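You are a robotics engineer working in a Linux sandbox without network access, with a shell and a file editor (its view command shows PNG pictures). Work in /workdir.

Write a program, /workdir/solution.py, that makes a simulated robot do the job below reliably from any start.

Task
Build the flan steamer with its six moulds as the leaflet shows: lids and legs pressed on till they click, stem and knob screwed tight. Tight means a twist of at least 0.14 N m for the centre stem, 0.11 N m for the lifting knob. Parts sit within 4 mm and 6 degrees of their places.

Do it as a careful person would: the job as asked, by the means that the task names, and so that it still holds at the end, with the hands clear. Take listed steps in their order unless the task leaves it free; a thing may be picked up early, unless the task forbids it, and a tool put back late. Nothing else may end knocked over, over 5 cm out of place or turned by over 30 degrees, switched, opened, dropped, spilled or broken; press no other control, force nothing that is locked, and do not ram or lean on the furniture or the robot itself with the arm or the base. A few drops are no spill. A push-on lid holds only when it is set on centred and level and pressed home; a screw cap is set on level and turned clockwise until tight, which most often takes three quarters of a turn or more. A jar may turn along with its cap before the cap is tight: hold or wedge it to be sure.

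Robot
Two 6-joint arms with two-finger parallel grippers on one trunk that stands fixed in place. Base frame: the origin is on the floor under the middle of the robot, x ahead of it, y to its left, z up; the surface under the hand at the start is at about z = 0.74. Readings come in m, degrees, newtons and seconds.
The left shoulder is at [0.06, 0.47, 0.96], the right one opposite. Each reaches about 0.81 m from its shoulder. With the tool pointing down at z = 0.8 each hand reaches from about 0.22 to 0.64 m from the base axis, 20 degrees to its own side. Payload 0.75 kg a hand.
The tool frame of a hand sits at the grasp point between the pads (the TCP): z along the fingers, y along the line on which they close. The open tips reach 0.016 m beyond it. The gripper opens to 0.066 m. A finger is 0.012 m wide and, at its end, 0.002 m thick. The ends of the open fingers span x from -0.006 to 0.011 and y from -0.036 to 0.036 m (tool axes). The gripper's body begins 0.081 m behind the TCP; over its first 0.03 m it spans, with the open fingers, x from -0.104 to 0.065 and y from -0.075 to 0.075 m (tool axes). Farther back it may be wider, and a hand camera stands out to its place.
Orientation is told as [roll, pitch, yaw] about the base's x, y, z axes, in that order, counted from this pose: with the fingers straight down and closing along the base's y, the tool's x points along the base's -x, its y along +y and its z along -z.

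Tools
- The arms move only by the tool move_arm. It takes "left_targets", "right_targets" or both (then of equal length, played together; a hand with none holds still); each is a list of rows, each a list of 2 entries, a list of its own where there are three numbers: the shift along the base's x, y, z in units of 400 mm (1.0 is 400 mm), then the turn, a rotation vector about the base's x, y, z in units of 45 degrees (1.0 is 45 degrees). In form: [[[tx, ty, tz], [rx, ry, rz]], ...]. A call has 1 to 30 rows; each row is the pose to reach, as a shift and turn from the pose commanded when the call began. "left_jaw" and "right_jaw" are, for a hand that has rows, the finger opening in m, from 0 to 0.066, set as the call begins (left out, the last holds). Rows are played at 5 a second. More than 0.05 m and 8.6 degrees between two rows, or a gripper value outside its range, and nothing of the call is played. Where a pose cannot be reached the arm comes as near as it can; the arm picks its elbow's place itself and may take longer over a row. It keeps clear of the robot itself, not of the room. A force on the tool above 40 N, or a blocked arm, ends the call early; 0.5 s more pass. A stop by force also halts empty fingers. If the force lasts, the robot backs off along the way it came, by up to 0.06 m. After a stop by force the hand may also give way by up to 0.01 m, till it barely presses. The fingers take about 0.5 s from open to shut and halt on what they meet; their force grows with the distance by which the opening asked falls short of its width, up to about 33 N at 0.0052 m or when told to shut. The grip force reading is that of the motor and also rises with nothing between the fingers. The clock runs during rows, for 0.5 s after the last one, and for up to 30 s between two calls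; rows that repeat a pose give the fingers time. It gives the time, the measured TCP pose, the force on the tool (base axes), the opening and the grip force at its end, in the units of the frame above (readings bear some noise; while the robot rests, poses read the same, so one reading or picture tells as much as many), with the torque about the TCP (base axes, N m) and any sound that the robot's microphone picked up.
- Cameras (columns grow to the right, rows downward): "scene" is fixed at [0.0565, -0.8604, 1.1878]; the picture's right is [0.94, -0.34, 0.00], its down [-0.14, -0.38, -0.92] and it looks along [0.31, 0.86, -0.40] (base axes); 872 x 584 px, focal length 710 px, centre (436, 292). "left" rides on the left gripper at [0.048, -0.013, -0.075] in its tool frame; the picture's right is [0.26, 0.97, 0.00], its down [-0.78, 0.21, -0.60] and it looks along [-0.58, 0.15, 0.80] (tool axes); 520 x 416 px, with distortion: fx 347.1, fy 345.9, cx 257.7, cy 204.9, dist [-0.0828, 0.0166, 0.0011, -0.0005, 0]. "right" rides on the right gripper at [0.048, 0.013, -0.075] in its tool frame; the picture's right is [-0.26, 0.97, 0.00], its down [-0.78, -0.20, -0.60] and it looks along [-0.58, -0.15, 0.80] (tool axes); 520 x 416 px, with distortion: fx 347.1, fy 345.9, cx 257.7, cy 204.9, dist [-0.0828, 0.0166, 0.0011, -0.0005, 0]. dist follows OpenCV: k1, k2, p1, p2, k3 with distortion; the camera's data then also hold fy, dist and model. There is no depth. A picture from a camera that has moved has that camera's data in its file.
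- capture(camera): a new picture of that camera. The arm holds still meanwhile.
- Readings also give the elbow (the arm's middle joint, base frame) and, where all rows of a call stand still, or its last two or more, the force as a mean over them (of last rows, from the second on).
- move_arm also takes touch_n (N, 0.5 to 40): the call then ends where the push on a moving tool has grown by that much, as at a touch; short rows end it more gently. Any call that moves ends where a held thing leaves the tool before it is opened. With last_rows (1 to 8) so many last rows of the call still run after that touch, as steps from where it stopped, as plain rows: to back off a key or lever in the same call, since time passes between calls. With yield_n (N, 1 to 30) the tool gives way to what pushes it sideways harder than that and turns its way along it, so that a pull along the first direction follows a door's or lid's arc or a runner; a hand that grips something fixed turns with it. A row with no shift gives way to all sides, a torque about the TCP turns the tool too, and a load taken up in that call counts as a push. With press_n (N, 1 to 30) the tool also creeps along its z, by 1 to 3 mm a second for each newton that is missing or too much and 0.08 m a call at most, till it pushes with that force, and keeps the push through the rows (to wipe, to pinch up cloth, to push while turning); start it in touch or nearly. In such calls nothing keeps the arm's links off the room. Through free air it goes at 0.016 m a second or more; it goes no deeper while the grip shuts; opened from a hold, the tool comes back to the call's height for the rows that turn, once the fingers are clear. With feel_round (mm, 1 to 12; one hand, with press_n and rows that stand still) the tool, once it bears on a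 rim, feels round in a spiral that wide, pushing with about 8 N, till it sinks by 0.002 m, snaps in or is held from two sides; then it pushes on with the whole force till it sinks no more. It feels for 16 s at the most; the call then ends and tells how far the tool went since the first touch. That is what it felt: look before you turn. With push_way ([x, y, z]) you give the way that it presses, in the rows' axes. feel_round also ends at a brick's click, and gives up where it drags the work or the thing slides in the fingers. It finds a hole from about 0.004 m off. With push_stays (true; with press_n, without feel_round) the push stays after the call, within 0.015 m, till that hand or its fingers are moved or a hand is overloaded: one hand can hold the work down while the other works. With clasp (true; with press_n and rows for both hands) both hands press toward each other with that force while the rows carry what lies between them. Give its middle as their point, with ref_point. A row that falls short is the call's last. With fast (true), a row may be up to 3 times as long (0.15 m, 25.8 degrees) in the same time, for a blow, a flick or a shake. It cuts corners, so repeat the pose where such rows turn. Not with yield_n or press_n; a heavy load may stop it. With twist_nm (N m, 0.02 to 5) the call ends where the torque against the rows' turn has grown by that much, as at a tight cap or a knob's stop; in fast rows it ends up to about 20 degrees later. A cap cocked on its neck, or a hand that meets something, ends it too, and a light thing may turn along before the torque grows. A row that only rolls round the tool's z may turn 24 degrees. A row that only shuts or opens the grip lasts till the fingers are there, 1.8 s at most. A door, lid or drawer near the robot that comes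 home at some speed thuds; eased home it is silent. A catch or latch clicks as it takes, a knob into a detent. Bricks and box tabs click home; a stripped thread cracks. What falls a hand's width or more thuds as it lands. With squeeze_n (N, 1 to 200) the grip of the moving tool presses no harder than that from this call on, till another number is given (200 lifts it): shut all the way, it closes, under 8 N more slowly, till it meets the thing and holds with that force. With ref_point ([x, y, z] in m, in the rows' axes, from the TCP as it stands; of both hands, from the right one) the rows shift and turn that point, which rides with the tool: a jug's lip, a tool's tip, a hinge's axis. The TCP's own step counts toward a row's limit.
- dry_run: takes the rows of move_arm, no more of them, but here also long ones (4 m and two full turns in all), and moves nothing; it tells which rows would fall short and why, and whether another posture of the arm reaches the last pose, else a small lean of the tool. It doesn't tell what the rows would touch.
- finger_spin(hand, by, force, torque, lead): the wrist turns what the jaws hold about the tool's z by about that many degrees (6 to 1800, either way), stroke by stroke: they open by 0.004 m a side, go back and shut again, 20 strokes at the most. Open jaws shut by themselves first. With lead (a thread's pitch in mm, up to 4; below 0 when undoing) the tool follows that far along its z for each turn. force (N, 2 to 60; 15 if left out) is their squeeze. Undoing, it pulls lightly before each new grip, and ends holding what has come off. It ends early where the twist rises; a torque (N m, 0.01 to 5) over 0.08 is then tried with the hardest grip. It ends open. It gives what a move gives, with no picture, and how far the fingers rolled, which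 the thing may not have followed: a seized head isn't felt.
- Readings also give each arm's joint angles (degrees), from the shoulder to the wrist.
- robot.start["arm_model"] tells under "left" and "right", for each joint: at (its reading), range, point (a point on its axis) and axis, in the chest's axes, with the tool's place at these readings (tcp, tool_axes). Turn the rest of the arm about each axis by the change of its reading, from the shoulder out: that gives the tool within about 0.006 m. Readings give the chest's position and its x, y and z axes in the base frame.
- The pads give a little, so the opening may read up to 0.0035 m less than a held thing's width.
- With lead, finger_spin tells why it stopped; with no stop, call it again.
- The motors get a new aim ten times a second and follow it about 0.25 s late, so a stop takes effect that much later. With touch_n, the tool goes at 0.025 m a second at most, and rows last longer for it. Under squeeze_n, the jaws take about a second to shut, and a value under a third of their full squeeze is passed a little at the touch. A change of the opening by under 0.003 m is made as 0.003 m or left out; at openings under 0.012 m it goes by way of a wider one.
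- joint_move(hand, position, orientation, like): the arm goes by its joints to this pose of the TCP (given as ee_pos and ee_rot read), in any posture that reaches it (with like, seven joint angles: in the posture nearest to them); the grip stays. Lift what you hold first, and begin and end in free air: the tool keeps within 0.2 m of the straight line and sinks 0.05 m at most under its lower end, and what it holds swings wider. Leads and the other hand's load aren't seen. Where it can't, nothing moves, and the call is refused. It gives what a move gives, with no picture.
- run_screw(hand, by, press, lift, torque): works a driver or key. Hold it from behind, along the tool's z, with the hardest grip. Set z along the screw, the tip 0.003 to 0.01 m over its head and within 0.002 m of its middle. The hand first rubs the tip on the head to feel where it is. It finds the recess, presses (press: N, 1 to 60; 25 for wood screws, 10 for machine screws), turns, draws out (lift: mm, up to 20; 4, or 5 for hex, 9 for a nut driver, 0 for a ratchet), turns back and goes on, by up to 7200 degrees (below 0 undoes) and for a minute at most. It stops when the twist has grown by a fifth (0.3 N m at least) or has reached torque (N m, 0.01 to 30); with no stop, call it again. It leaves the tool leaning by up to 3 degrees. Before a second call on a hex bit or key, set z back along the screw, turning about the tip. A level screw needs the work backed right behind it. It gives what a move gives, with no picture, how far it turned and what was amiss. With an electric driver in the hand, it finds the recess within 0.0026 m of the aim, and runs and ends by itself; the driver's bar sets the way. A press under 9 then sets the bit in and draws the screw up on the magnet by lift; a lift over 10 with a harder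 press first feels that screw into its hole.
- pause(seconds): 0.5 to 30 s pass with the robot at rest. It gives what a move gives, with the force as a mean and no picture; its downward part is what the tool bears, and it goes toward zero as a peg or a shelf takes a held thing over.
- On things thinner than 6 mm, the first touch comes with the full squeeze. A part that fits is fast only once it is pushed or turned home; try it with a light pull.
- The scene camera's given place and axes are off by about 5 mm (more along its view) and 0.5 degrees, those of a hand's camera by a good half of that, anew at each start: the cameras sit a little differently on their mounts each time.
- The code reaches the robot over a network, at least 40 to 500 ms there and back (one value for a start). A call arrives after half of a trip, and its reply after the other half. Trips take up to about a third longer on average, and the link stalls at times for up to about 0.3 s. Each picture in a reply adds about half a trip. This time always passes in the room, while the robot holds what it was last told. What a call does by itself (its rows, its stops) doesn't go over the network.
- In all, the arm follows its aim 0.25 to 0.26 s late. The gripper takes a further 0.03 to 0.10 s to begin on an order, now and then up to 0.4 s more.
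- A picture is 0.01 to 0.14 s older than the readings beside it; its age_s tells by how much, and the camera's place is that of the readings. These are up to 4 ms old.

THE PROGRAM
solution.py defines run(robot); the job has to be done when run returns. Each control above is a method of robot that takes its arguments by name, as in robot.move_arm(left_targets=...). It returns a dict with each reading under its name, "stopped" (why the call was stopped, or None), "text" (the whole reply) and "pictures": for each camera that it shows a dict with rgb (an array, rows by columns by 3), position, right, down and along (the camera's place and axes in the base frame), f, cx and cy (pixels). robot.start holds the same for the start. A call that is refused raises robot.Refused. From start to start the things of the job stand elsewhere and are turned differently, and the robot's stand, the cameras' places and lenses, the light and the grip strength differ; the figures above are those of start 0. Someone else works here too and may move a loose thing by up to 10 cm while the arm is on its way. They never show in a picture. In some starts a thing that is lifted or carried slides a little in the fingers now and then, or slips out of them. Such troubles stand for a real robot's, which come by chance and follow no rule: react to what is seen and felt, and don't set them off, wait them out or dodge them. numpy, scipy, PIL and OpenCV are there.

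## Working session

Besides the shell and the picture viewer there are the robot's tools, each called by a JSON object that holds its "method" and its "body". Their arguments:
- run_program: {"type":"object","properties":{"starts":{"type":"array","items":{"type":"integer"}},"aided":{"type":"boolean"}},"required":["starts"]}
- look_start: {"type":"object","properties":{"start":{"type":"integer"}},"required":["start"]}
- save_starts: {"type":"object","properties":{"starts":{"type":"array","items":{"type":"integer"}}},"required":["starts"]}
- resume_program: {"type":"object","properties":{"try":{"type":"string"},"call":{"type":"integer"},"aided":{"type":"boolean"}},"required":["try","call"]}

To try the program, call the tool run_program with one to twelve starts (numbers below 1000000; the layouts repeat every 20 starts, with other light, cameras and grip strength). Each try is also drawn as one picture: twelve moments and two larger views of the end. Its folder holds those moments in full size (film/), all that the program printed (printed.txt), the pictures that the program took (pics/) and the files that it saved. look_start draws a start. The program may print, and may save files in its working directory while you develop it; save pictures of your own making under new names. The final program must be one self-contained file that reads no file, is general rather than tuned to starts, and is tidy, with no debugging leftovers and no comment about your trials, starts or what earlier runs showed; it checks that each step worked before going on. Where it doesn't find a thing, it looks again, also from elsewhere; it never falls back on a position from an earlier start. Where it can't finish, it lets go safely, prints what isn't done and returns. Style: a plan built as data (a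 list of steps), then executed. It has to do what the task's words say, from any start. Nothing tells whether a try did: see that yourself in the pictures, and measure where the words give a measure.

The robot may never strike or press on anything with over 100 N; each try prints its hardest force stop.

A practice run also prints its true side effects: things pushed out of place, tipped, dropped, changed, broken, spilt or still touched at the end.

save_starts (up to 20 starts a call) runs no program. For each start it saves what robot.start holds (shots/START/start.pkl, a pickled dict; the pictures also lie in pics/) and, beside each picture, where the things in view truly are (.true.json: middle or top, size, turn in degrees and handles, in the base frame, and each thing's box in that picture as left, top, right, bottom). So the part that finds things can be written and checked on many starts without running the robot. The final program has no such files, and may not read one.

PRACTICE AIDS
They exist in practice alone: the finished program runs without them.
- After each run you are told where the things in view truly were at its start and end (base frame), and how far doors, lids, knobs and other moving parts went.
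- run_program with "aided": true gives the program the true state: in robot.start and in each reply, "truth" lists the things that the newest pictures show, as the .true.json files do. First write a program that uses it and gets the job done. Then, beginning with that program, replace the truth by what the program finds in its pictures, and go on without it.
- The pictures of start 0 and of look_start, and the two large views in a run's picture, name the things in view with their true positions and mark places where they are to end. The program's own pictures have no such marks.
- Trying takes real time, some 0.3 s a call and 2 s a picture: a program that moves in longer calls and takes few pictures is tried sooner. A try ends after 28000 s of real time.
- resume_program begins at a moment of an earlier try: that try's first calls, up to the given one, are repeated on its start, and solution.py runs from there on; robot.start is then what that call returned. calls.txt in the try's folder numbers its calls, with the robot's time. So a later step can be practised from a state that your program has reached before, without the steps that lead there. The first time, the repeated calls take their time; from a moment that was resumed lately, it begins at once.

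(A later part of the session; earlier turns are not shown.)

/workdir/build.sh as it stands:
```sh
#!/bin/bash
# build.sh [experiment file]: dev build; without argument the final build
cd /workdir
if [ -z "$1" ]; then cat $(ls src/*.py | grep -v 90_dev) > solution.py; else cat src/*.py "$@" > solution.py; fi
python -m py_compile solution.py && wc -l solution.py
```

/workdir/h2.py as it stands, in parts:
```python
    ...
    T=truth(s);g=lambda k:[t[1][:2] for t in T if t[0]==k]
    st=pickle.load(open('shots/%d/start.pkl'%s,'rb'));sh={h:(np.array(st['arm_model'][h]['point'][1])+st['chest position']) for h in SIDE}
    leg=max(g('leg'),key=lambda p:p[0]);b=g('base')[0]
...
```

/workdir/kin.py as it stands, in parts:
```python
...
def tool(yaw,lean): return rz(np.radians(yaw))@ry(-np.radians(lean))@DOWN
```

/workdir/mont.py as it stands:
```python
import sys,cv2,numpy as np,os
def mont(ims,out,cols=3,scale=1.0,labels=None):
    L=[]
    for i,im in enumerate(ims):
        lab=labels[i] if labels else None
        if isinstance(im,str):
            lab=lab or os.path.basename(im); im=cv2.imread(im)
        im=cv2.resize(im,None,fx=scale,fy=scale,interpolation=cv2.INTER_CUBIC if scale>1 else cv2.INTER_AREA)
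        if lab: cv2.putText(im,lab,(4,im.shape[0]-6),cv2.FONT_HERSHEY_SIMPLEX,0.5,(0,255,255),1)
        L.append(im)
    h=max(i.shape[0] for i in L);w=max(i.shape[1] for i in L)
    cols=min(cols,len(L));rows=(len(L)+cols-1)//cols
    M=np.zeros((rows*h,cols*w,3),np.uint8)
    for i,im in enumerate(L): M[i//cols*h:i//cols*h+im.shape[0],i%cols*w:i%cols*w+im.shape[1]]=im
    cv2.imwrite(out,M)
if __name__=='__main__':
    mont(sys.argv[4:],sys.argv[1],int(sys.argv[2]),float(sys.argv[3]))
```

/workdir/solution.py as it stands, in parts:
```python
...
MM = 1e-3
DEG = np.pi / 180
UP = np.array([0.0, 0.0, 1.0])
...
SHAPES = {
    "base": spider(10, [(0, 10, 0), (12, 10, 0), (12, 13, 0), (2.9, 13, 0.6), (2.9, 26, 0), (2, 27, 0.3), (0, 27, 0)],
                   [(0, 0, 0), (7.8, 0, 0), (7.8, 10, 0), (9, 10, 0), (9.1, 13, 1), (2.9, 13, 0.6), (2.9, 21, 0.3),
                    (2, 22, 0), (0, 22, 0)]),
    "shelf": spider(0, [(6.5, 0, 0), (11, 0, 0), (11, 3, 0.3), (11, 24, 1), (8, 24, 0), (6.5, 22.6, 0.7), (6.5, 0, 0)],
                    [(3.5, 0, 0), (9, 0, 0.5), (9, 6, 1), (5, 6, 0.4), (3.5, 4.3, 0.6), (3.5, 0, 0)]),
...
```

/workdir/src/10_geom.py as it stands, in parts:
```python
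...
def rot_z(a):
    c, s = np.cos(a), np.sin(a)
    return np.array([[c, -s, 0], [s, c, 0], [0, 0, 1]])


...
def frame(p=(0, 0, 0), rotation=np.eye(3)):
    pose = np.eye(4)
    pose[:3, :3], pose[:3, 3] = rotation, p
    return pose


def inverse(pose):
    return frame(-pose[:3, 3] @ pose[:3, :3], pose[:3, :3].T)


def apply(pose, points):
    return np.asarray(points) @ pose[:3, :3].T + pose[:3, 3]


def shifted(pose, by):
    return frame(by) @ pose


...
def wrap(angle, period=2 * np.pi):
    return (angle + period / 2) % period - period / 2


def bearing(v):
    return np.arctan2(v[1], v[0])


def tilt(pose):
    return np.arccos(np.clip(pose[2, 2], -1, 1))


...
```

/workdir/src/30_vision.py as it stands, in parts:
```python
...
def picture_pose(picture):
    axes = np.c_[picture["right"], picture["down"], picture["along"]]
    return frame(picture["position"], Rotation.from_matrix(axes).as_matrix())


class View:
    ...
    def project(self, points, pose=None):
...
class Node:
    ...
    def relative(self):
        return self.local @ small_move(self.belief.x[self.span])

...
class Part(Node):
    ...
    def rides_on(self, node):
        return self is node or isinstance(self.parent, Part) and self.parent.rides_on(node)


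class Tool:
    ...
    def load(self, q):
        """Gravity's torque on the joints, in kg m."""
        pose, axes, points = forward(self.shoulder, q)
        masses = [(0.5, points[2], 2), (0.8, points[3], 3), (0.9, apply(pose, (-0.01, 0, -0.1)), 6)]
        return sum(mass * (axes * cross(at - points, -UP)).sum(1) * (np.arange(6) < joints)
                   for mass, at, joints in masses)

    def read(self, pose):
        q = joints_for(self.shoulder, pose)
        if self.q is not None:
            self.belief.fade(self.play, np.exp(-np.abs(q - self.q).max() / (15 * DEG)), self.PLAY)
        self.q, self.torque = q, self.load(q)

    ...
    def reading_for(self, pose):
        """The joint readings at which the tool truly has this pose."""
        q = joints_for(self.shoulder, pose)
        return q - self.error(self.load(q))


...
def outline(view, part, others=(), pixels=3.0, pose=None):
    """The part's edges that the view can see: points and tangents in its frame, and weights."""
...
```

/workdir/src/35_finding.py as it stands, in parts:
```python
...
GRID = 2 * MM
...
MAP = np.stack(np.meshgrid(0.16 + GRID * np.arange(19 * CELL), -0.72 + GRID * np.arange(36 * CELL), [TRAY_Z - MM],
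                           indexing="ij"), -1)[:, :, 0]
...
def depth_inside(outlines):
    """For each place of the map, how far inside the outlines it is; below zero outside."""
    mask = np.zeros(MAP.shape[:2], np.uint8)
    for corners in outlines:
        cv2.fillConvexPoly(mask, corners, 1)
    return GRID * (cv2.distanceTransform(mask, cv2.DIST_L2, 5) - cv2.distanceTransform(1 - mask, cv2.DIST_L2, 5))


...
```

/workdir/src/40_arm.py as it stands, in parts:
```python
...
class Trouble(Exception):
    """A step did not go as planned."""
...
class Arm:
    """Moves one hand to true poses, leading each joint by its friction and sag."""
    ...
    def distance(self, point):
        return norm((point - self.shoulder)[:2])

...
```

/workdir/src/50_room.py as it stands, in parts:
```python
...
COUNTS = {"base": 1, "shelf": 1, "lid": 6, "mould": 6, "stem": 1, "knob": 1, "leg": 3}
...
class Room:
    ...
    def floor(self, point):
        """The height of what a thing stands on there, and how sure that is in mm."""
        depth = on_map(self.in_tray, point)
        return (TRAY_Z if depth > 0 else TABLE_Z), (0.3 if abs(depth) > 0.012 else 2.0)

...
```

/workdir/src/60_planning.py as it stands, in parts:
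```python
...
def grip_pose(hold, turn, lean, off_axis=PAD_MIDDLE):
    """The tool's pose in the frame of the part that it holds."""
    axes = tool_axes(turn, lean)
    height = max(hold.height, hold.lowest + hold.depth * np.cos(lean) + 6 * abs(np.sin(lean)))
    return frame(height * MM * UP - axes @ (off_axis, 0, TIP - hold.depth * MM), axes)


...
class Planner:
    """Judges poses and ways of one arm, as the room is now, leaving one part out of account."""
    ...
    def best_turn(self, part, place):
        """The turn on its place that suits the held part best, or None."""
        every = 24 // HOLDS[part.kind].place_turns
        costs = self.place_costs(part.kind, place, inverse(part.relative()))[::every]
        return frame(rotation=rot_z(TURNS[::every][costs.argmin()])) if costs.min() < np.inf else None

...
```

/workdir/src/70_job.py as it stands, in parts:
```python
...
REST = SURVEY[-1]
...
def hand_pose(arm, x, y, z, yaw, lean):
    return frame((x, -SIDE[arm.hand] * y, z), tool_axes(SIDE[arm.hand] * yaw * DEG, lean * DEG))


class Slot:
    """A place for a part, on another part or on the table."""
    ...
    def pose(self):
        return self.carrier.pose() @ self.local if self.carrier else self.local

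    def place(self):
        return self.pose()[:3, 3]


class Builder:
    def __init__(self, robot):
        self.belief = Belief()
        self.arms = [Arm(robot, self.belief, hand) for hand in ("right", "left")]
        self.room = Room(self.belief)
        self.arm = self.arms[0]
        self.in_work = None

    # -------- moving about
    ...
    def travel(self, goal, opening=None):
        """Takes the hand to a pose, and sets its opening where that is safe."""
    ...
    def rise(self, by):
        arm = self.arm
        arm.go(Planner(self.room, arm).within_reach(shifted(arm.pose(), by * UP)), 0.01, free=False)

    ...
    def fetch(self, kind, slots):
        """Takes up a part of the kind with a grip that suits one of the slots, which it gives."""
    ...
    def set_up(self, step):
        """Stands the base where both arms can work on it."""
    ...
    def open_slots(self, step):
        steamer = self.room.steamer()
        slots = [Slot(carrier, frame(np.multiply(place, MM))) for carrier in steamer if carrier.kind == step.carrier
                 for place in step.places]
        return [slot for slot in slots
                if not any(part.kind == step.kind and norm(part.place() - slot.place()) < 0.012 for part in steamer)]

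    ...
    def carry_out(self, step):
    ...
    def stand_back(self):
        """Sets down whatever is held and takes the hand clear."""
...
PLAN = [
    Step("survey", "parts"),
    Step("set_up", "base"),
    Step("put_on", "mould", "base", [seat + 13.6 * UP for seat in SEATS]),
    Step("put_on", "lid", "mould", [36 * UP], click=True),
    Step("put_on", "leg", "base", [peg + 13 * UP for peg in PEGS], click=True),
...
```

```bash
cd /workdir; grep -n "def resume" -A22 ex/sk.py; grep -n "def checkpoint\|def save\|def state" -A10 ex/sk.py; ls runs/022_start0/pics | head; head -20 runs/022_start0/calls.txt; tail -5 runs/022_start0/printed.txt; python - <<'E'
import pickle
s,l=pickle.load(open('runs/022_start0/rec.pkl','rb'))
print(l[0][2]['text']); print(list(l[0][2].keys()))
E
```

```text
73:def resume(robot,path):
74-    robot.start=pickle.load(open('/workdir/shots/0/start.pkl','rb'))
75-    s=Ex(robot);s.restore(path);r=robot.pause(seconds=.5)
76-    robot.n+=int(path.split('state')[1][:-4])
77-    for a in s.A.values(): a.note(r)
78-    return s
79-
80-def pinpress(s,a,name,yaw,lean=0):
81-    p=s.P[name];ax=tool_axes(yaw,lean);g=lambda up:frame(apply(p.pose(),(0,0,.068+up*MM))-ax@(3.7*MM,0,TIP),ax)
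82-    s.settle(a,g(5));a.go(g(2));a.play([a.joint_aim()]*3,jaw=0);print('  pin',a.width);a.go(g(-1));s.see(a,[name]);s.press(a,36)
83-    a.play([a.joint_aim()]*2,jaw=.03);a.go(shifted(a.pose(),.03*UP));p.loosen(spread(.5,1.5,.5,0));s.see(a,[name,'base']);print(p.relative()[:3,3]/MM)
10:    def save(s):
11-        name='state%d.pkl'%s.robot.n;print('SAVED',name)
12-        T=lambda n:None if n is None else ('tool',[h for h in SIDE if s.A[h].tool is n][0]) if isinstance(n,Tool) else ('part',[k for k in s.P if s.P[k] is n][0])
13-        pickle.dump(dict(x=s.B.x,cov=s.B.cov,P={k:(T(p.parent),p.local) for k,p in s.P.items()},A={h:(a.aim,a.mount,a.lead_trim) for h,a in s.A.items()}),open(name,'wb'))
14-    def restore(s,name):
15-        d=pickle.load(open(name,'rb'));s.B.x=d['x'];s.B.cov=d['cov']
16-        for k,(t,l) in d['P'].items(): s.P[k].local=l;s.P[k].parent=None if t is None else s.A[t[1]].tool if t[0]=='tool' else s.P[t[1]]
17-        for h,a in s.A.items(): a.aim,a.mount,a.lead_trim=d['A'][h];a.camera.local=a.mount
18-    def see(s,a,names,need=.55):
19-        v=a.look();r=[(k,fit(v,[s.P[k]],s.P.values(),need,tries=24)) for k in names]
20-        print(' see',s.n,' '.join('%s %s'%(k,x and '%.2f'%x) for k,x in r));cv2.imwrite('v%02d.png'%s.n,draw(v,list(s.P.values())));s.n+=1;s.v=v;return r[0][1] or 0
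794_right.json
794_right.png
796_right.json
796_right.png
805_right.json
805_right.png
825_right.json
825_right.png
836_right.json
836_right.png
1 0.9 s joint_move
2 1.1 s capture
3 2.5 s joint_move
4 2.8 s capture
5 5.7 s move_arm
6 5.9 s capture
7 9.7 s move_arm
8 9.9 s capture
9 13.3 s move_arm
10 13.5 s capture
11 17.6 s move_arm
12 17.9 s capture
13 19.7 s move_arm
14 22.4 s move_arm
15 22.7 s capture
16 24.4 s move_arm
17 24.6 s capture
18 26.2 s move_arm
19 27.6 s move_arm
20 28.9 s move_arm
-45.2:0.74 -41.9:0.68 -38.6:0.65  see 7 shelf 0.78
   base -57.7
 see 8 shelf 0.79 knob 0.71
[  0.08   0.3  147.19]
SAVED state794.pkl
t: 1100.1
left_ee_pos: [0.2772, 0.2485, 0.933]
left_ee_rot: [-2.3, -2.3, -36.4]
left_force: [1.4, 0.1, 0.5]
left_mean force: [-0.01, 0.05, -0.14]
left_moment: [-0.01, 0.0, 0.0]
left_grip_width: 0.0319
left_gripper_force: 0.1
left_joint angles: [44.3, -5.3, 0.0, 121.3, 2.3, 61.4, 6.8]
left_elbow: [0.0829, 0.4481, 1.2642]
right_ee_pos: [0.3009, -0.0255, 0.9636]
right_ee_rot: [-1.5, -0.1, -142.9]
right_force: [-1.2, -2.0, -3.3]
right_mean force: [-0.89, -0.96, -3.77]
right_moment: [0.1, -0.1, 0.0]
right_grip_width: 0.0556
right_gripper_force: 0.1
right_joint angles: [61.0, 30.8, 0.0, 63.8, 1.4, 84.9, -156.2]
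right_elbow: [0.1591, -0.291, 1.187]
chest position: [0.0001, 0.0, 0.9599]
chest axes: [[1.0, 0.0, 0.0], [0.0, 1.0, 0.0], [0.0, 0.0, 1.0]]
stops so far: 1, the hardest at 41 N
['stopped', 'text', 't', 'left_ee_pos', 'left_ee_rot', 'left_force', 'left_mean force', 'left_moment', 'left_grip_width', 'left_gripper_force', 'left_joint angles', 'left_elbow', 'right_ee_pos', 'right_ee_rot', 'right_force', 'right_mean force', 'right_moment', 'right_grip_width', 'right_gripper_force', 'right_joint angles', 'right_elbow', 'chest position', 'chest axes', 'stops so far', 'truth', 'pictures']
```

```bash
cd /workdir; python - <<'E'
s=open('src/70_job.py').read()
s=s.replace("        self.in_work = None\n","        self.in_work = self.slot = None\n")
open('src/70_job.py','w').write(s)
E
cat > src/90_dev.py <<'E'
# ---------------------------------------------------------------- DEV ONLY
import pickle, time, traceback, os, functools
np.set_printoptions(precision=1,suppress=True,linewidth=190)
class Recorder:
    def __init__(s, robot):
        s.robot=robot; s.start=robot.start; s.Refused=robot.Refused; s.log=[]; s.n=0; s.t=0; s.truth=None; s.first=0
    def __getattr__(s, name):
        def call(**kw):
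            r=getattr(s.robot,name)(**kw); s.n+=1; s.t=r.get('t',s.t)
            q=dict(r); q['pictures']={c:{**p,'rgb':cv2.imencode('.webp',np.asarray(p['rgb']),[cv2.IMWRITE_WEBP_QUALITY,90])[1]} for c,p in r.get('pictures',{}).items()}
            s.log.append((name,dict(kw),q))
            extra=[l for l in r['text'].split('\n') if not l.startswith(('t:','left_','right_','chest','taken')) and "joints allow" not in l and not l.startswith("stops so far")]
            if extra or r['stopped']: print('  #%d'%s.n,name,'STOP' if r['stopped'] else '',r['stopped'] or '',' | '.join(extra)[:200])
            return r
        return call
    def save(s):
        pickle.dump(({**s.start,'pictures':{}},s.log,s.first),open('rec.pkl','wb'))
def draw(view,parts,others=None,k=1,crop=None,flip=True):
    im=cv2.resize(np.ascontiguousarray(view.rgb[...,::-1]),None,fx=k,fy=k,interpolation=cv2.INTER_CUBIC);U=[]
    for c in cv2.findContours((view.clear<.5).astype(np.uint8),cv2.RETR_LIST,cv2.CHAIN_APPROX_SIMPLE)[0]: cv2.polylines(im,[(c*k).astype(np.int32)],True,(0,0,160))
    for p in parts:
        o=outline(view,p,parts if others is None else others,3.0)
        if len(o[0])==0: continue
        uv=(view.project(apply(p.pose(),o[0]))+.5)*k-.5;U.append(uv)
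        for u in uv.round().astype(int):
            if 0<=u[0]<im.shape[1] and 0<=u[1]<im.shape[0]: im[u[1]:u[1]+1+(k>2),u[0]:u[0]+1+(k>2)]=(0,255,0)
    if crop and U:
        U=np.vstack(U);c=(U.min(0)+U.max(0))/2
        im=cv2.getRectSubPix(im,crop,(float(round(c[0])),float(round(c[1]))))
    return im[::-1,::-1].copy() if flip else im
class Dev: robot=None; builder=None; step=0; resume=None; saving=True; stop_after=99; limit=4000; maps={}
def _ids():
    d={id(v):('g',k) for k,v in globals().items() if isinstance(v,type) and v.__module__==Arm.__module__}
    d.update({id(v):('s',k) for k,v in SHAPES.items()}); d[id(Dev.robot)]=('r',0)
    r=Dev.builder.room
    if r.in_tray is not None: d[id(r.in_tray)]=('m',0); d[id(r.in_table)]=('m',1)
    return d
def save_state():
    if not Dev.saving: return
    ids=_ids()
    class P(pickle.Pickler):
        def persistent_id(s,o): return ids.get(id(o))
    r=Dev.builder.room
    if r.in_tray is not None and not os.path.exists('maps.pkl'): pickle.dump((r.in_tray,r.in_table),open('maps.pkl','wb'))
    with open('state%d.pkl'%Dev.robot.n,'wb') as f: P(f).dump((Dev.builder,Dev.step,Dev.robot.n))
def load_state(path,robot):
    maps=pickle.load(open(os.path.dirname(path)+'/maps.pkl','rb'))
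    class U(pickle.Unpickler):
        def persistent_load(s,i): return {'g':lambda:globals()[i[1]],'s':lambda:SHAPES[i[1]],'r':lambda:robot,'m':lambda:maps[i[1]]}[i[0]]()
    Dev.builder,Dev.step,robot.n=U(open(path,'rb')).load(); robot.first=robot.n
    return Dev.builder
def say(*a): print('%4d %4.0fs'%(Dev.robot.n,Dev.robot.t),*a)
def hook(cls,name,before=None,after=None):
    f=getattr(cls,name)
    @functools.wraps(f)
    def g(*a,**k):
        if before and Dev.robot: before(*a,**k)
        r=f(*a,**k)
        if after and Dev.robot: after(r,*a,**k)
        return r
    setattr(cls,name,g)
def mm(p): return (np.asarray(p)/MM).round(1)
def grip_text(part,grip):
    a=(part.pose()@grip)[:3,:3];yaw=bearing(a[:,1])-np.pi/2
    return 'yaw %.0f lean %.0f'%(wrap(yaw)/DEG,np.arcsin(a[:,2]@rot_z(yaw)[:,0])/DEG)
def _step(b,step):
    Dev.step=[i for i,s in enumerate(PLAN) if s is step][0]; say('=====',step.action,step.kind,'cpu %.0f'%time.process_time())
    if Dev.step>Dev.stop_after: raise Trouble('dev stop')
    if Dev.step: save_state()
def _look(v,arm):
    v.n=Dev.robot.n
    if Dev.robot.t>Dev.limit: raise KeyboardInterrupt
def _sight(r,b,view,parts,sig,*a,**k):
    say('   sight',parts[0].kind,len(parts),'s%.1f'%(sig[0]/MM),None if r is None else '%.2f'%r,mm(parts[0].relative()[:3,3]))
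    if Dev.saving: cv2.imwrite('v%04d.jpg'%view.n,draw(view,[p for p in b.room.parts if p in parts or p is b.arm.load or p.rides_on(b.room.base)],b.room.parts))
def _parts(r,b,*a):
    for k in COUNTS: print('   ',k,*[(p.place()[:2]/MM).round().astype(int) for p in b.room.parts if p.kind==k])
    print('    lost',[p.kind for p in b.room.lost],'leaflet',mm(b.room.leaflet[0][:2,3]),'%.0f %.2f'%(bearing(b.room.leaflet[0][:,0])/DEG,b.room.leaflet[1]))
hook(Builder,'__init__',after=lambda r,b,*a:setattr(Dev,'builder',b))
hook(Builder,'carry_out',_step)
hook(Arm,'look',after=_look)
hook(Builder,'sight',after=_sight)
hook(Builder,'survey',after=_parts)
hook(Builder,'fetch',lambda b,*a:save_state())
hook(Builder,'search',lambda b,kind,spots:say('SEARCH',kind,mm(spots[0]) if len(spots) else None))
hook(Builder,'take',lambda b,part,grip:say('take',part.kind,b.arm.hand,mm(part.place()),grip_text(part,grip)))
hook(Builder,'close_on',after=lambda r,b,h:say('  closed %.1f'%(b.arm.width/MM)))
hook(Builder,'insert',lambda b,slot:say(' insert',mm(slot.place()),grip_text(b.arm.load,inverse(b.arm.load.relative()))),
     lambda r,b,slot:say('  in',mm(b.arm.load.place()-r.place()),'tilt %.1f'%(tilt(b.arm.load.pose())/DEG),'push %.1f'%b.arm.push))
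hook(Builder,'set_down',lambda b,spot:say(' set_down',mm(spot[:3,3])))
hook(Arm,'settle',after=lambda r,a,pose,point,*k:say('  settled',mm(apply(a.pose(),point)-apply(pose,point)),'q',(a.tool.q/DEG).round().astype(int)))
hook(Arm,'bear_down',after=lambda r,a,force,*k:force and say('   bear %d push %.1f z %.1f'%(force,a.push,a.pose()[2,3]/MM)))
hook(Arm,'roll',after=lambda r,a,by,*k,**kw:say('   roll %.0f q6 %.0f twist %.2f push %.0f z %.1f'%(by/DEG,a.tool.q[5]/DEG,a.twist,a.push,a.pose()[2,3]/MM)))
hook(Builder,'check_seated',after=lambda r,b,part,local:say('  seated',mm((inverse(local)@part.relative())[:3,3])))
final_run=run
def run(robot):
    Dev.robot=robot=Recorder(robot)
    try:
        if Dev.resume:
            b=load_state(Dev.resume,robot)
            for step in PLAN[Dev.step:]: b.carry_out(step)
            b.stand_back()
        else: final_run(robot)
    except BaseException: traceback.print_exc()
    say('END cpu %.0f'%time.process_time())
    if Dev.saving: robot.save()
E
cat > dev.py <<'E'
import glob,pickle,sys,time,json,os
for f in sorted(glob.glob('/workdir/src/*.py')): exec(compile(open(f).read(),f,'exec'))
from mont import mont
def load(run):
    d=pickle.load(open(run+'/rec.pkl','rb'));start,log=d[:2];first=d[2] if len(d)>2 else 0
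    for i,(n,kw,r) in enumerate(log):
        for c,p in r['pictures'].items():
            f='%s/pics/%03d_%s.png'%(run,first+i+1,c)
            p['rgb']=cv2.imread(f)[...,::-1].copy() if os.path.exists(f) else cv2.imdecode(p['rgb'],1)
    return start,[None]*first+log
def truth(s):
    T={};K={'steamer base':'base','pudding mould':'mould','mould lid':'lid','steamer shelf':'shelf','shelf leg':'leg'}
    for f in glob.glob('/workdir/shots/%d/pics/*.true.json'%(s%20)):
        for t in json.load(open(f))['things']: T[tuple(t['centre'])]=(K.get(t['name'],t['name']),np.array(t['centre']),t['yaw'])
    T=list(T.values());l=max([t[1] for t in T if t[0]=='leg'],key=lambda p:p[0])
    return T+[('leg',l+(-.07,0,0),0),('stem',l+(-.12,-.045,0),0)]
class Replay:
    """Gives the recorded replies in order."""
    class Refused(Exception): pass
    def __init__(s,run,n=0): s.start,s.log=load(run);s.i=n
    def __getattr__(s,name):
        def call(**kw):
            if s.i>=len(s.log) or s.log[s.i][0]!=name: raise KeyboardInterrupt('replay parts at %d'%s.i)
            s.i+=1;return s.log[s.i-1][2]
        return call
def state(run,n):
    Dev.saving=False;Dev.robot=Recorder(Replay(run,n));return load_state('%s/state%d.pkl'%(run,n),Dev.robot)
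E
cat > p1.py <<'E'
"""Offline planner test on the 20 layouts."""
from dev import *
import io,contextlib
class Fake:
    def __init__(s,n): s.start=pickle.load(open('shots/%d/start.pkl'%n,'rb'))
def go(n):
  with contextlib.redirect_stdout(io.StringIO()) as o:
    T=truth(n);b=Builder(Fake(n));room=b.room;dice=np.random.default_rng(n)
    off=max([t[1] for t in T if t[0]=='leg'],key=lambda p:p[0])-(.509,-.379,0);off[2]=0
    box=lambda x0,x1,y0,y1:np.array([((np.array([x,y,0])+off-MAP[0,0])/GRID)[1::-1] for x,y in((x0,y0),(x1,y0),(x1,y1),(x0,y1))]).round().astype(np.int32)
    trays=[box(.225,.55,.095,.385),box(.225,.55,-.46,-.165)]
    room.in_tray=depth_inside(trays);room.in_table=depth_inside([cv2.convexHull(np.vstack(trays))[:,0]])
    room.leaflet=frame(off+(.62,-.04,.74)),.205
    for k,c,yaw in T:
        k={'lifting knob':'knob','centre stem':'stem'}.get(k,k)
        p=next((p for p in room.lost if p.kind==k),None)
        if p is None: continue
        p.put(None,frame((*c[:2],room.floor(c)[0]),rot_z((yaw+90)*DEG)),np.zeros(6));room.lost.remove(p);room.parts.append(p)
    print('L%d'%n,'lost',[p.kind for p in room.lost],end=' ')
    for a in b.arms:
        a.camera.local=inverse(a.reading)@picture_pose(a.robot.start['pictures'][a.hand])
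        def follow(poses,a=a,**k):
            for p in poses:
                if a.tool.reading_for(p)[2]<25*DEG: print('!reach',end=' ')
            a.reading=poses[-1];a.tool.read(poses[-1]);a.width=a.width
        a.follow=follow;a.set_jaw=lambda w,rows=2,a=a:setattr(a,'width',w);follow([hand_pose(a,*REST)])
    def take(part,grip):
        a=b.arm;b.travel(shifted(part.pose()@grip,HOVER*UP),HOLDS[part.kind].opening*MM);a.go(part.pose()@grip)
        print(part.kind[:2]+a.hand[0].upper()+grip_text(part,grip).split()[-1],end=' ')
        part.put(a.tool,inverse(a.pose())@part.pose(),np.zeros(6));a.load=part;b.rise(.025)
    def put(slot):
        a=b.arm;part=a.load;turn=Planner(room,a,part).best_turn(part,slot.pose());slot=Slot(slot.carrier,slot.local@turn)
        g=slot.pose()@inverse(part.relative());b.travel(shifted(g,(HOLDS[part.kind].entries[0]+22)*MM*UP));a.go(g)
        part.put(slot.carrier,slot.local,np.zeros(6));a.load=None;b.rise(.035)
    b.take=take;b.set_down=lambda spot:(print('down',(spot[:2,3]/MM).round().astype(int),end=' '),put(Slot(None,spot)))
    t0=time.time()
    try:
        b.set_up(None)
        for step in PLAN:
            if step.action=='put_on':
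                while slots:=b.open_slots(step): put(b.fetch(step.kind,slots))
            if step.action=='tighten':
                p=[p for p in room.parts if p.kind==step.kind][0]
                print('q3',[int(a.tool.reading_for(frame(p.place())@grip_pose(HOLDS[p.kind],0,0,0))[2]/DEG) for a in b.arms],end=' ')
    except Exception as e: print('FAIL',repr(e),traceback.format_exc()[-300:] if not isinstance(e,Trouble) else '',end=' ')
    print('%.0fs'%(time.time()-t0),end='')
  return o.getvalue()
if __name__=='__main__':
    from multiprocessing import Pool
    for o in Pool(2).imap(go,[int(x) for x in sys.argv[1:]] or range(20)): print(o)
E
OMP_NUM_THREADS=1 python p1.py 0 8
```

```text
L0 lost ['knob'] FAIL IndexError('boolean index did not match indexed array along axis 0; size of axis is 2 but size of corresponding boolean axis is 380') eft, right) - 0.55, 0))
  File "/workdir/src/50_room.py", line 85, in best_spot
    point = MAP[allowed][cost[allowed].argmin()]
                         ~~~~^^^^^^^^^
IndexError: boolean index did not match indexed array along axis 0; size of axis is 2 but size of corresponding boolean axis is 380
 0s
L8 lost ['knob'] FAIL IndexError('boolean index did not match indexed array along axis 0; size of axis is 2 but size of corresponding boolean axis is 380') eft, right) - 0.55, 0))
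  File "/workdir/src/50_room.py", line 85, in best_spot
    point = MAP[allowed][cost[allowed].argmin()]
                         ~~~~^^^^^^^^^
IndexError: boolean index did not match indexed array along axis 0; size of axis is 2 but size of corresponding boolean axis is 380
 0s
```

```bash
cd /workdir; sed -i 's/return norm((point - self.shoulder)\[:2\])/return norm((point - self.shoulder)[..., :2])/' src/40_arm.py
python - <<'E'
from dev import *
for s in (0,1,2): print(sorted(set(t[0] for t in truth(s))),len(truth(s)))
E
cat shots/0/pics/000_right.true.json | head -c 1500
```

```text
['base', 'leg', 'lid', 'mould', 'shelf', 'stem'] 18
['base', 'leg', 'lid', 'mould', 'shelf', 'stem'] 18
['base', 'leg', 'lid', 'mould', 'shelf', 'stem'] 18
{"time_s": 0.0, "things": [{"name": "steamer base", "centre": [0.423, -0.04, 0.753], "size": [0.142, 0.155, 0.027], "yaw": -102.0, "tilt": 0, "foot_top_z": [0.74, 0.767], "box": [335, -14, 472, 112]}, {"name": "pudding mould", "centre": [0.644, 0.351, 0.761], "size": [0.054, 0.054, 0.042], "yaw": 42.0, "tilt": 0, "foot_top_z": [0.74, 0.782]}, {"name": "pudding mould", "centre": [0.475, 0.245, 0.765], "size": [0.054, 0.054, 0.042], "yaw": -90.0, "tilt": 0, "foot_top_z": [0.744, 0.786]}, {"name": "pudding mould", "centre": [0.475, 0.155, 0.765], "size": [0.054, 0.054, 0.042], "yaw": -90.0, "tilt": 0, "foot_top_z": [0.744, 0.786]}, {"name": "pudding mould", "centre": [0.342, 0.427, 0.761], "size": [0.054, 0.054, 0.042], "yaw": 44.0, "tilt": 0, "foot_top_z": [0.74, 0.782]}, {"name": "pudding mould", "centre": [0.375, 0.245, 0.765], "size": [0.054, 0.054, 0.042], "yaw": -90.0, "tilt": 0, "foot_top_z": [0.744, 0.786]}, {"name": "pudding mould", "centre": [0.375, 0.155, 0.765], "size": [0.054, 0.054, 0.042], "yaw": -90.0, "tilt": 0, "foot_top_z":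 [0.744, 0.786]}, {"name": "steamer shelf", "centre": [0.453, -0.261, 0.756], "size": [0.142, 0.155, 0.024], "yaw": -90.0, "tilt": 0, "foot_top_z": [0.744, 0.768], "box": [169, 74, 287, 179]}, {"name": "mould lid", "centre": [0.298, 0.337, 0.755], "size": [0.061, 0.061, 0.022], "yaw": -13.0, "tilt": 0, "foot_top_z": [0.744, 0.766]}, {"name": "mould lid", "centre": [0.273, 0.245, 0.755], "size": [0.061, 0.061, 0.022], "yaw": -90.0, "tilt": 0,
```

```bash
cd /workdir; sed -i "s/('stem',l+(-.12,-.045,0),0)\]/('stem',l+(-.12,-.045,0),0),('knob',l+(-.141,.017,0),0)]/" dev.py; OMP_NUM_THREADS=1 timeout 570 python p1.py 0 8
```

```text
L0 lost [] baR0 down [274 -16] moL4 moL0 moL0 liR0 liL0 liR0 leR-8 leR0 leR0 shR0 stR0 q3 [74, 62] moL8 moL4 moL8 liL0 liR0 liL0 knR0 q3 [69, 57] 3s
L8 lost [] baL4 down [360  28] moL4 moL0 moL0 liL0 liR0 liL0 leR16 leR-8 leR0 shR4 stR12 q3 [33, 61] moL8 moL4 moL12 liR0 liL0 liR20 knR8 q3 [14, 55] 3s
```

```bash
cd /workdir; OMP_NUM_THREADS=1 timeout 570 python p1.py
```

```text
L0 lost [] baR0 down [274 -16] moL4 moL0 moL0 liR0 liL0 liR0 leR-8 leR0 leR0 shR0 stR0 q3 [74, 62] moL8 moL4 moL8 liL0 liR0 liL0 knR0 q3 [69, 57] 3s
L1 lost [] baR16 down [310 -16] moL8 moL0 moL0 liR0 liL0 liR0 leR-8 leR0 leR0 shR0 stR0 q3 [68, 55] moL8 moL4 moL4 liL0 liR0 liL8 knR0 q3 [62, 49] 3s
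L2 lost [] baR12 down [360 -36] moL16 moL0 moL0 liR0 liL0 liR0 leR-8 leR0 leR0 shR0 stR0 q3 [64, 26] moL20 moL16 moL54 liL-4 liR0 liL4 knR0 q3 [58, 11] 4s
L3 lost [] baR0 down [360 -88] moL30 moL12 moL8 liR0 liL8 liR0 leR-8 leR0 leR0 shR0 stR0 q3 [79, 11] moL30 moL25 moL36 liL8 liR0 liL16 knR0 q3 [74, 11] 3s
L4 lost [] baL16 down [360 -18] moL12 moL0 moL0 liL0 liR-8 liR4 leR-8 leR0 leR0 shR0 stR4 q3 [57, 40] moL16 moL8 moL36 liL0 liL0 liR-4 knR0 q3 [51, 30] 4s
L5 lost [] baR8 down [310 -16] moL8 moL0 moL0 liL0 liR-12 liR0 leR-8 leR0 leR0 shR0 stR0 q3 [68, 55] moL8 moL4 moL4 liL0 liR0 liL8 knR0 q3 [62, 49] 3s
L6 lost [] baR25 down [360 -18] moL16 moL0 moL0 liR0 liL0 liL12 leR-8 leR0 leR0 shR0 stR4 q3 [58, 40] moL16 moL20 moL36 liR0 liL0 liR-4 knR0 q3 [51, 29] 4s
L7 lost [] baR4 down [260 -16] moL0 moL0 moL0 liR0 liL0 liR0 leR-8 leR0 leR0 shR0 stR0 q3 [76, 65] moL4 moL0 moL0 liL0 liR0 liL4 knR0 q3 [71, 59] 3s
L8 lost [] baL4 down [360  28] moL4 moL0 moL0 liL0 liR0 liL0 leR16 leR-8 leR0 shR4 stR12 q3 [33, 61] moL8 moL4 moL12 liR0 liL0 liR20 knR8 q3 [14, 55] 3s
L9 lost [] baR4 down [310 -18] moL8 moL0 moL0 liR0 liL0 liR0 leR-8 leR0 leR0 shR0 stR0 q3 [68, 55] moL12 moL4 moL36 liL0 liR0 liL0 knR0 q3 [63, 48] 3s
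L10 lost [] baR0 down [260 -16] moL4 moL0 moL0 liR-4 liL0 liR0 leR-8 leR0 leR0 shR0 stR0 q3 [76, 65] moL4 moL4 moL0 liL0 liR0 liL0 knR0 q3 [71, 59] 3s
L11 lost [] baR16 down [310 -16] moL4 moL0 moL0 liR0 liL0 liR0 leR-8 leR0 leR0 shR0 stR0 q3 [68, 55] moL8 moL4 moL8 liL0 liR0 liL8 knR0 q3 [62, 49] 3s
L12 lost [] baR0 down [260 -36] moL8 moL0 moL0 liR0 liL0 liR0 leR-8 leR0 leR0 shR0 stR0 q3 [82, 57] moL8 moL4 moL8 liL0 liR0 liL-8 knR0 q3 [77, 50] 3s
L13 lost [] baR8 down [310 -18] moL8 moL0 moL0 liR0 liL0 liR0 leR-8 leR0 leR0 shR0 stR0 q3 [68, 55] moL12 moL4 moL4 liL0 liR0 liL0 knR0 q3 [63, 48] 3s
L14 lost [] baR8 down [310 -16] moL4 moL0 moL0 liL0 liR0 liR0 leR-8 leR0 leR0 shR0 stR0 q3 [68, 56] moL8 moL4 moL36 liL0 liR0 liL8 knR0 q3 [62, 49] 3s
L15 lost [] baR12 down [310 -16] moL8 moL0 moL0 liR0 liL0 liR0 leR-8 leR0 leR0 shR0 stR0 q3 [68, 55] moL8 moL4 moL0 liL0 liR0 liL0 knR0 q3 [62, 49] 3s
L16 lost [] baR20 down [360 -36] moL16 moL4 moL0 liR0 liL0 liR0 leR-8 leR0 leR0 shR0 stR0 q3 [64, 25] moL20 moL16 moL16 liL0 liR0 liL20 knR0 q3 [58, 11] 3s
L17 lost [] baL12 down [360  28] moL4 moL0 moL0 liL0 liR0 liL0 leR16 leR-4 leR0 shR4 stR12 q3 [33, 61] moL4 moL20 moL20 liR0 liL0 liR16 knR8 q3 [11, 55] 4s
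L18 lost [] baL20 down [410  46] moL4 moL0 moL0 liL0 liR4 liL0 leR30 leR20 leR12 shR16 stR25 q3 [11, 54] moL8 moL8 moL48 liR4 liL0 liR30 knR20 q3 [11, 47] 4s
L19 lost [] baR0 down [310 -36] moL12 moL0 moL0 liR0 liL0 liR0 leR-8 leR0 leR0 shR0 stR0 q3 [74, 46] moL16 moL4 moL8 liL0 liR0 liL-8 knR0 q3 [69, 38] 3s
```

```bash
cd /workdir; echo "" > ex/none.py; ./build.sh ex/none.py
```

```text
1754 solution.py
```

{"method": "run_program", "body": {"starts": [0,1], "aided": true}}

```text
start 0: the program ran to its end; ended at 242 s after 112 calls; force stops 0; side effects: none; picture: runs/023_start0/film.png
truly, at the start (base frame, m): steamer base middle [0.423, -0.04, 0.753], turned -102.0 degrees; pudding mould middle [0.644, 0.351, 0.761], turned 42.0 degrees; pudding mould middle [0.475, 0.245, 0.765], turned -90.0 degrees; pudding mould middle [0.475, 0.155, 0.765], turned -90.0 degrees; pudding mould middle [0.342, 0.427, 0.761], turned 44.0 degrees; pudding mould middle [0.375, 0.245, 0.765], turned -90.0 degrees; pudding mould middle [0.375, 0.155, 0.765], turned -90.0 degrees; steamer shelf middle [0.453, -0.261, 0.756], turned -90.0 degrees; mould lid middle [0.298, 0.337, 0.755], turned -13.0 degrees; mould lid middle [0.273, 0.245, 0.755], turned -90.0 degrees; mould lid middle [0.273, 0.153, 0.755], turned -90.0 degrees; mould lid middle [0.286, -0.22, 0.755], turned -90.0 degrees; mould lid middle [0.287, -0.312, 0.755], turned -90.0 degrees; mould lid middle [0.287, -0.404, 0.755], turned -90.0 degrees; shelf leg middle [0.509, -0.379, 0.782], turned -90.0 degrees; shelf leg middle [0.475, -0.423, 0.782], turned -90.0 degrees
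truly, at the end (base frame, m): steamer base middle [0.267, -0.019, 0.753], turned -90.0 degrees; pudding mould middle [0.644, 0.351, 0.761], turned 42.0 degrees; pudding mould middle [0.475, 0.245, 0.765], turned -90.0 degrees; pudding mould middle [0.475, 0.155, 0.765], turned -90.0 degrees; pudding mould middle [0.294, -0.064, 0.774], turned 0.0 degrees; pudding mould middle [0.466, 0.348, 0.765], turned -60.0 degrees; pudding mould middle [0.375, 0.155, 0.765], turned -90.0 degrees; steamer shelf middle [0.453, -0.261, 0.756], turned -90.0 degrees; mould lid middle [0.298, 0.337, 0.755], turned -13.0 degrees; mould lid middle [0.273, 0.245, 0.755], turned -90.0 degrees; mould lid middle [0.273, 0.153, 0.755], turned -90.0 degrees; mould lid middle [0.286, -0.22, 0.755], turned -90.0 degrees; mould lid middle [0.287, -0.312, 0.755], turned -90.0 degrees; mould lid middle [0.287, -0.404, 0.755], turned -90.0 degrees; shelf leg middle [0.509, -0.379, 0.782], turned -90.0 degrees; shelf leg middle [0.475, -0.423, 0.782], turned -90.0 degrees
[471.7 156.8 743.9]
  78  181s    sight mould 1 s0.7 0.87 [371.4 246.4 743.8]
  79  183s   settled [-0.3  0.4 -0.6] q [-35  25 113  -3  41   7]
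  80  185s   closed 50.7
  81  187s  insert [210.9 -17.2 753. ] yaw -45 lean -1
  #82 move_arm   left hand out of reach, approached as far as the arm can: row 17 (row 17: the arm would meet the robot's body; short by 0.012 m and 0.0 degrees)
put_on mould: a move was stopped
  84  194s  insert [210.9 -17.2 753. ] yaw -74 lean -0
  #85 move_arm   left hand out of reach, approached as far as the arm can: row 5 (row 5: the arm would meet the robot's body; short by 0.006 m and 0.0 degrees)
put_on mould: a move was stopped
  87  199s  insert [210.9 -17.2 753. ] yaw -74 lean -0
  #88 move_arm   left hand out of reach, approached as far as the arm can: row 4 (row 4: the arm would meet the robot's body; short by 0.008 m and 0.0 degrees)
put_on mould: a move was stopped
  90  203s  insert [210.9 -17.2 753. ] yaw -74 lean -1
  #91 move_arm   left hand out of reach, approached as far as the arm can: row 4 (row 4: the arm would meet the robot's body; short by 0.007 m and 0.0 degrees)
put_on mould: a move was stopped
  93  208s  insert [210.9 -17.2 753. ] yaw -74 lean -1
  #94 move_arm   left hand out of reach, approached as far as the arm can: row 4 (row 4: the arm would meet the robot's body; short by 0.007 m and 0.0 degrees)
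put_on mould: a move was stopped
  96  212s  insert [210.9 -17.2 753. ] yaw -74 lean -1
  #97 move_arm   left hand out of reach, approached as far as the arm can: row 5 (row 5: the arm would meet the robot's body; short by 0.006 m and 0.0 degrees)
put_on mould: a move was stopped
  99  217s  insert [210.9 -17.2 753. ] yaw -74 lean -1
  #100 move_arm   left hand out of reach, approached as far as the arm can: row 4 (row 4: the arm would meet the robot's body; short by 0.006 m and 0.0 degrees)
put_on mould: a move was stopped
 102  221s  insert [210.9 -17.2 753. ] yaw -74 lean -0
  #103 move_arm   left hand out of reach, approached as far as the arm can: row 5 (row 5: the arm would meet the robot's body; short by 0.007 m and 0.0 degrees)
put_on mould: a move was stopped
Stopped: a move was stopped. Not done: put_on mould, put_on lid, put_on leg, put_on shelf, put_on stem, tighten stem, put_on mould, put_on lid, put_on knob, tighten knob
 104  224s  set_down [462. 348. 744.]
 106  230s    sight mould 1 s0.1 0.95 [ 1.3  0.1 42.4]
 111  237s    sight mould 1 s3.0 0.97 [462.5 348.3 744. ]
 112  242s END cpu 80

start 1: the program ran to its end; ended at 1246 s after 683 calls; force stops 2, the hardest at 40 N; side effects: none; picture: runs/023_start1/film.png
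truly, at the start (base frame, m): steamer base middle [0.501, -0.012, 0.753], turned -94.0 degrees; pudding mould middle [0.518, 0.332, 0.765], turned -90.0 degrees; pudding mould middle [0.627, 0.303, 0.761], turned 164.0 degrees; pudding mould middle [0.515, 0.131, 0.765], turned -176.0 degrees; pudding mould middle [0.327, 0.426, 0.761], turned 178.0 degrees; pudding mould middle [0.418, 0.242, 0.765], turned -90.0 degrees; pudding mould middle [0.425, 0.128, 0.765], turned 167.0 degrees; steamer shelf middle [0.489, -0.255, 0.756], turned -90.0 degrees; mould lid middle [0.316, 0.333, 0.755], turned -90.0 degrees; mould lid middle [0.316, 0.241, 0.755], turned -90.0 degrees; mould lid middle [0.317, 0.149, 0.755], turned -90.0 degrees; mould lid middle [0.339, -0.213, 0.755], turned 119.0 degrees; mould lid middle [0.323, -0.305, 0.755], turned -90.0 degrees; mould lid middle [0.323, -0.397, 0.755], turned -90.0 degrees; shelf leg middle [0.545, -0.373, 0.782], turned -90.0 degrees; shelf leg middle [0.51, -0.417, 0.782], turned -90.0 degrees
truly, at the end (base frame, m): steamer base middle [0.302, -0.02, 0.753], turned -81.0 degrees; pudding mould middle [0.252, -0.027, 0.845], turned -168.0 degrees; pudding mould middle [0.335, -0.06, 0.774], turned 144.0 degrees; pudding mould middle [0.252, -0.028, 0.774], turned -125.0 degrees; pudding mould middle [0.335, -0.06, 0.845], turned 148.0 degrees; steamer shelf middle [0.302, -0.019, 0.833], turned -81.0 degrees; mould lid middle [0.321, 0.029, 0.8], turned -96.0 degrees; mould lid middle [0.321, 0.03, 0.871], turned -110.0 degrees; mould lid middle [0.335, -0.06, 0.871], turned -110.0 degrees; mould lid middle [0.252, -0.027, 0.871], turned 158.0 degrees; mould lid middle [0.335, -0.06, 0.8], turned -66.0 degrees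; mould lid middle [0.252, -0.028, 0.8], turned -96.0 degrees; shelf leg middle [0.279, -0.083, 0.792], turned -51.0 degrees; shelf leg middle [0.37, -0.009, 0.792], turned -156.0 degrees; centre stem middle [0.303, -0.02, 0.831], turned -51.0 degrees; lifting knob middle [0.303, -0.02, 0.912], turned 6.0 degrees
21s   closed 38.5
 629 1123s    bear 9 push 12.6 z 933.1
 630 1129s    roll 316 q6 159 twist 0.05 push 13 z 931.7
 633 1132s    sight base 18 s2.0 0.72 [302.  -19.  738.2]
 633 1132s    sight knob 1 s0.4 0.78 [  1.    0.4 151.5]
 634 1137s    roll -315 q6 -155 twist 0.02 push -0 z 934.6
 635 1138s   settled [ 0.  -0.3  0.6] q [  62   34   65    0   81 -156]
 636 1140s   closed 38.5
 637 1142s    bear 9 push 10.4 z 933.0
 638 1148s    roll 316 q6 159 twist 0.03 push 10 z 931.8
 641 1151s    sight base 18 s2.0 0.72 [302.1 -19.3 738.3]
 641 1151s    sight knob 1 s0.4 0.76 [  1.    0.5 150.8]
 642 1156s    roll -315 q6 -155 twist -0.02 push 0 z 931.2
 643 1157s   settled [-0.1 -0.3 -0.3] q [  62   34   65    0   81 -156]
 644 1159s   closed 38.5
 645 1160s    bear 9 push 15.3 z 932.3
 646 1167s    roll 316 q6 159 twist 0.05 push 16 z 931.2
 649 1170s    sight base 18 s2.0 0.74 [302.  -19.3 738.4]
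 649 1170s    sight knob 1 s0.4 0.75 [  1.    0.5 149.9]
 650 1175s    roll -315 q6 -155 twist 0.03 push -1 z 931.7
 655 1182s   settled [-0.5 -0.1 -1.5] q [  62   34   65    0   81 -156]
 656 1184s   closed 38.5
 657 1185s    bear 9 push 16.4 z 929.4
 658 1191s    roll 316 q6 159 twist 0.03 push 19 z 928.0
 661 1194s    sight base 18 s2.0 0.74 [301.8 -19.3 738.3]
 661 1194s    sight knob 1 s0.4 0.76 [  1.1   0.5 149. ]
 662 1199s    roll -315 q6 -155 twist -0.03 push 1 z 930.3
 662 1199s   settled [ 0.4  0.  -0.2] q [  62   34   65    0   81 -155]
 663 1200s   closed 38.5
 664 1202s    bear 9 push 12.8 z 930.2
 665 1209s    roll 316 q6 160 twist 0.04 push 16 z 928.7
 668 1212s    sight base 18 s2.0 0.75 [301.7 -19.5 738.3]
 668 1212s    sight knob 1 s0.4 0.77 [  1.1   0.5 148.1]
 669 1217s    roll -315 q6 -155 twist -0.00 push -0 z 930.2
 670 1218s   settled [ 0.5 -0.2  0.6] q [  62   34   66    0   80 -156]
 671 1220s   closed 38.5
 672 1221s    bear 9 push 11.6 z 930.1
  #673 move_arm STOP stopped in row 28 (right hand): the torque grew by the amount asked; the commanded pose is now the measured one stopped in row 28 (right hand): the torque grew by the amount asked; the commanded pose is now the measured one
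 674 1229s    roll 315 q6 133 twist -0.03 push -3 z 929.5
 675 1230s    bear 9 push 16.7 z 929.3
 676 1232s    roll 3 q6 135 twist 0.22 push 13 z 929.4
 677 1233s    roll 3 q6 138 twist 0.18 push 12 z 929.4
 678 1234s    roll 3 q6 142 twist 0.21 push 12 z 929.4
 679 1235s    roll 3 q6 143 twist 0.52 push 19 z 929.3
The steamer is built.
 683 1246s END cpu 178
```

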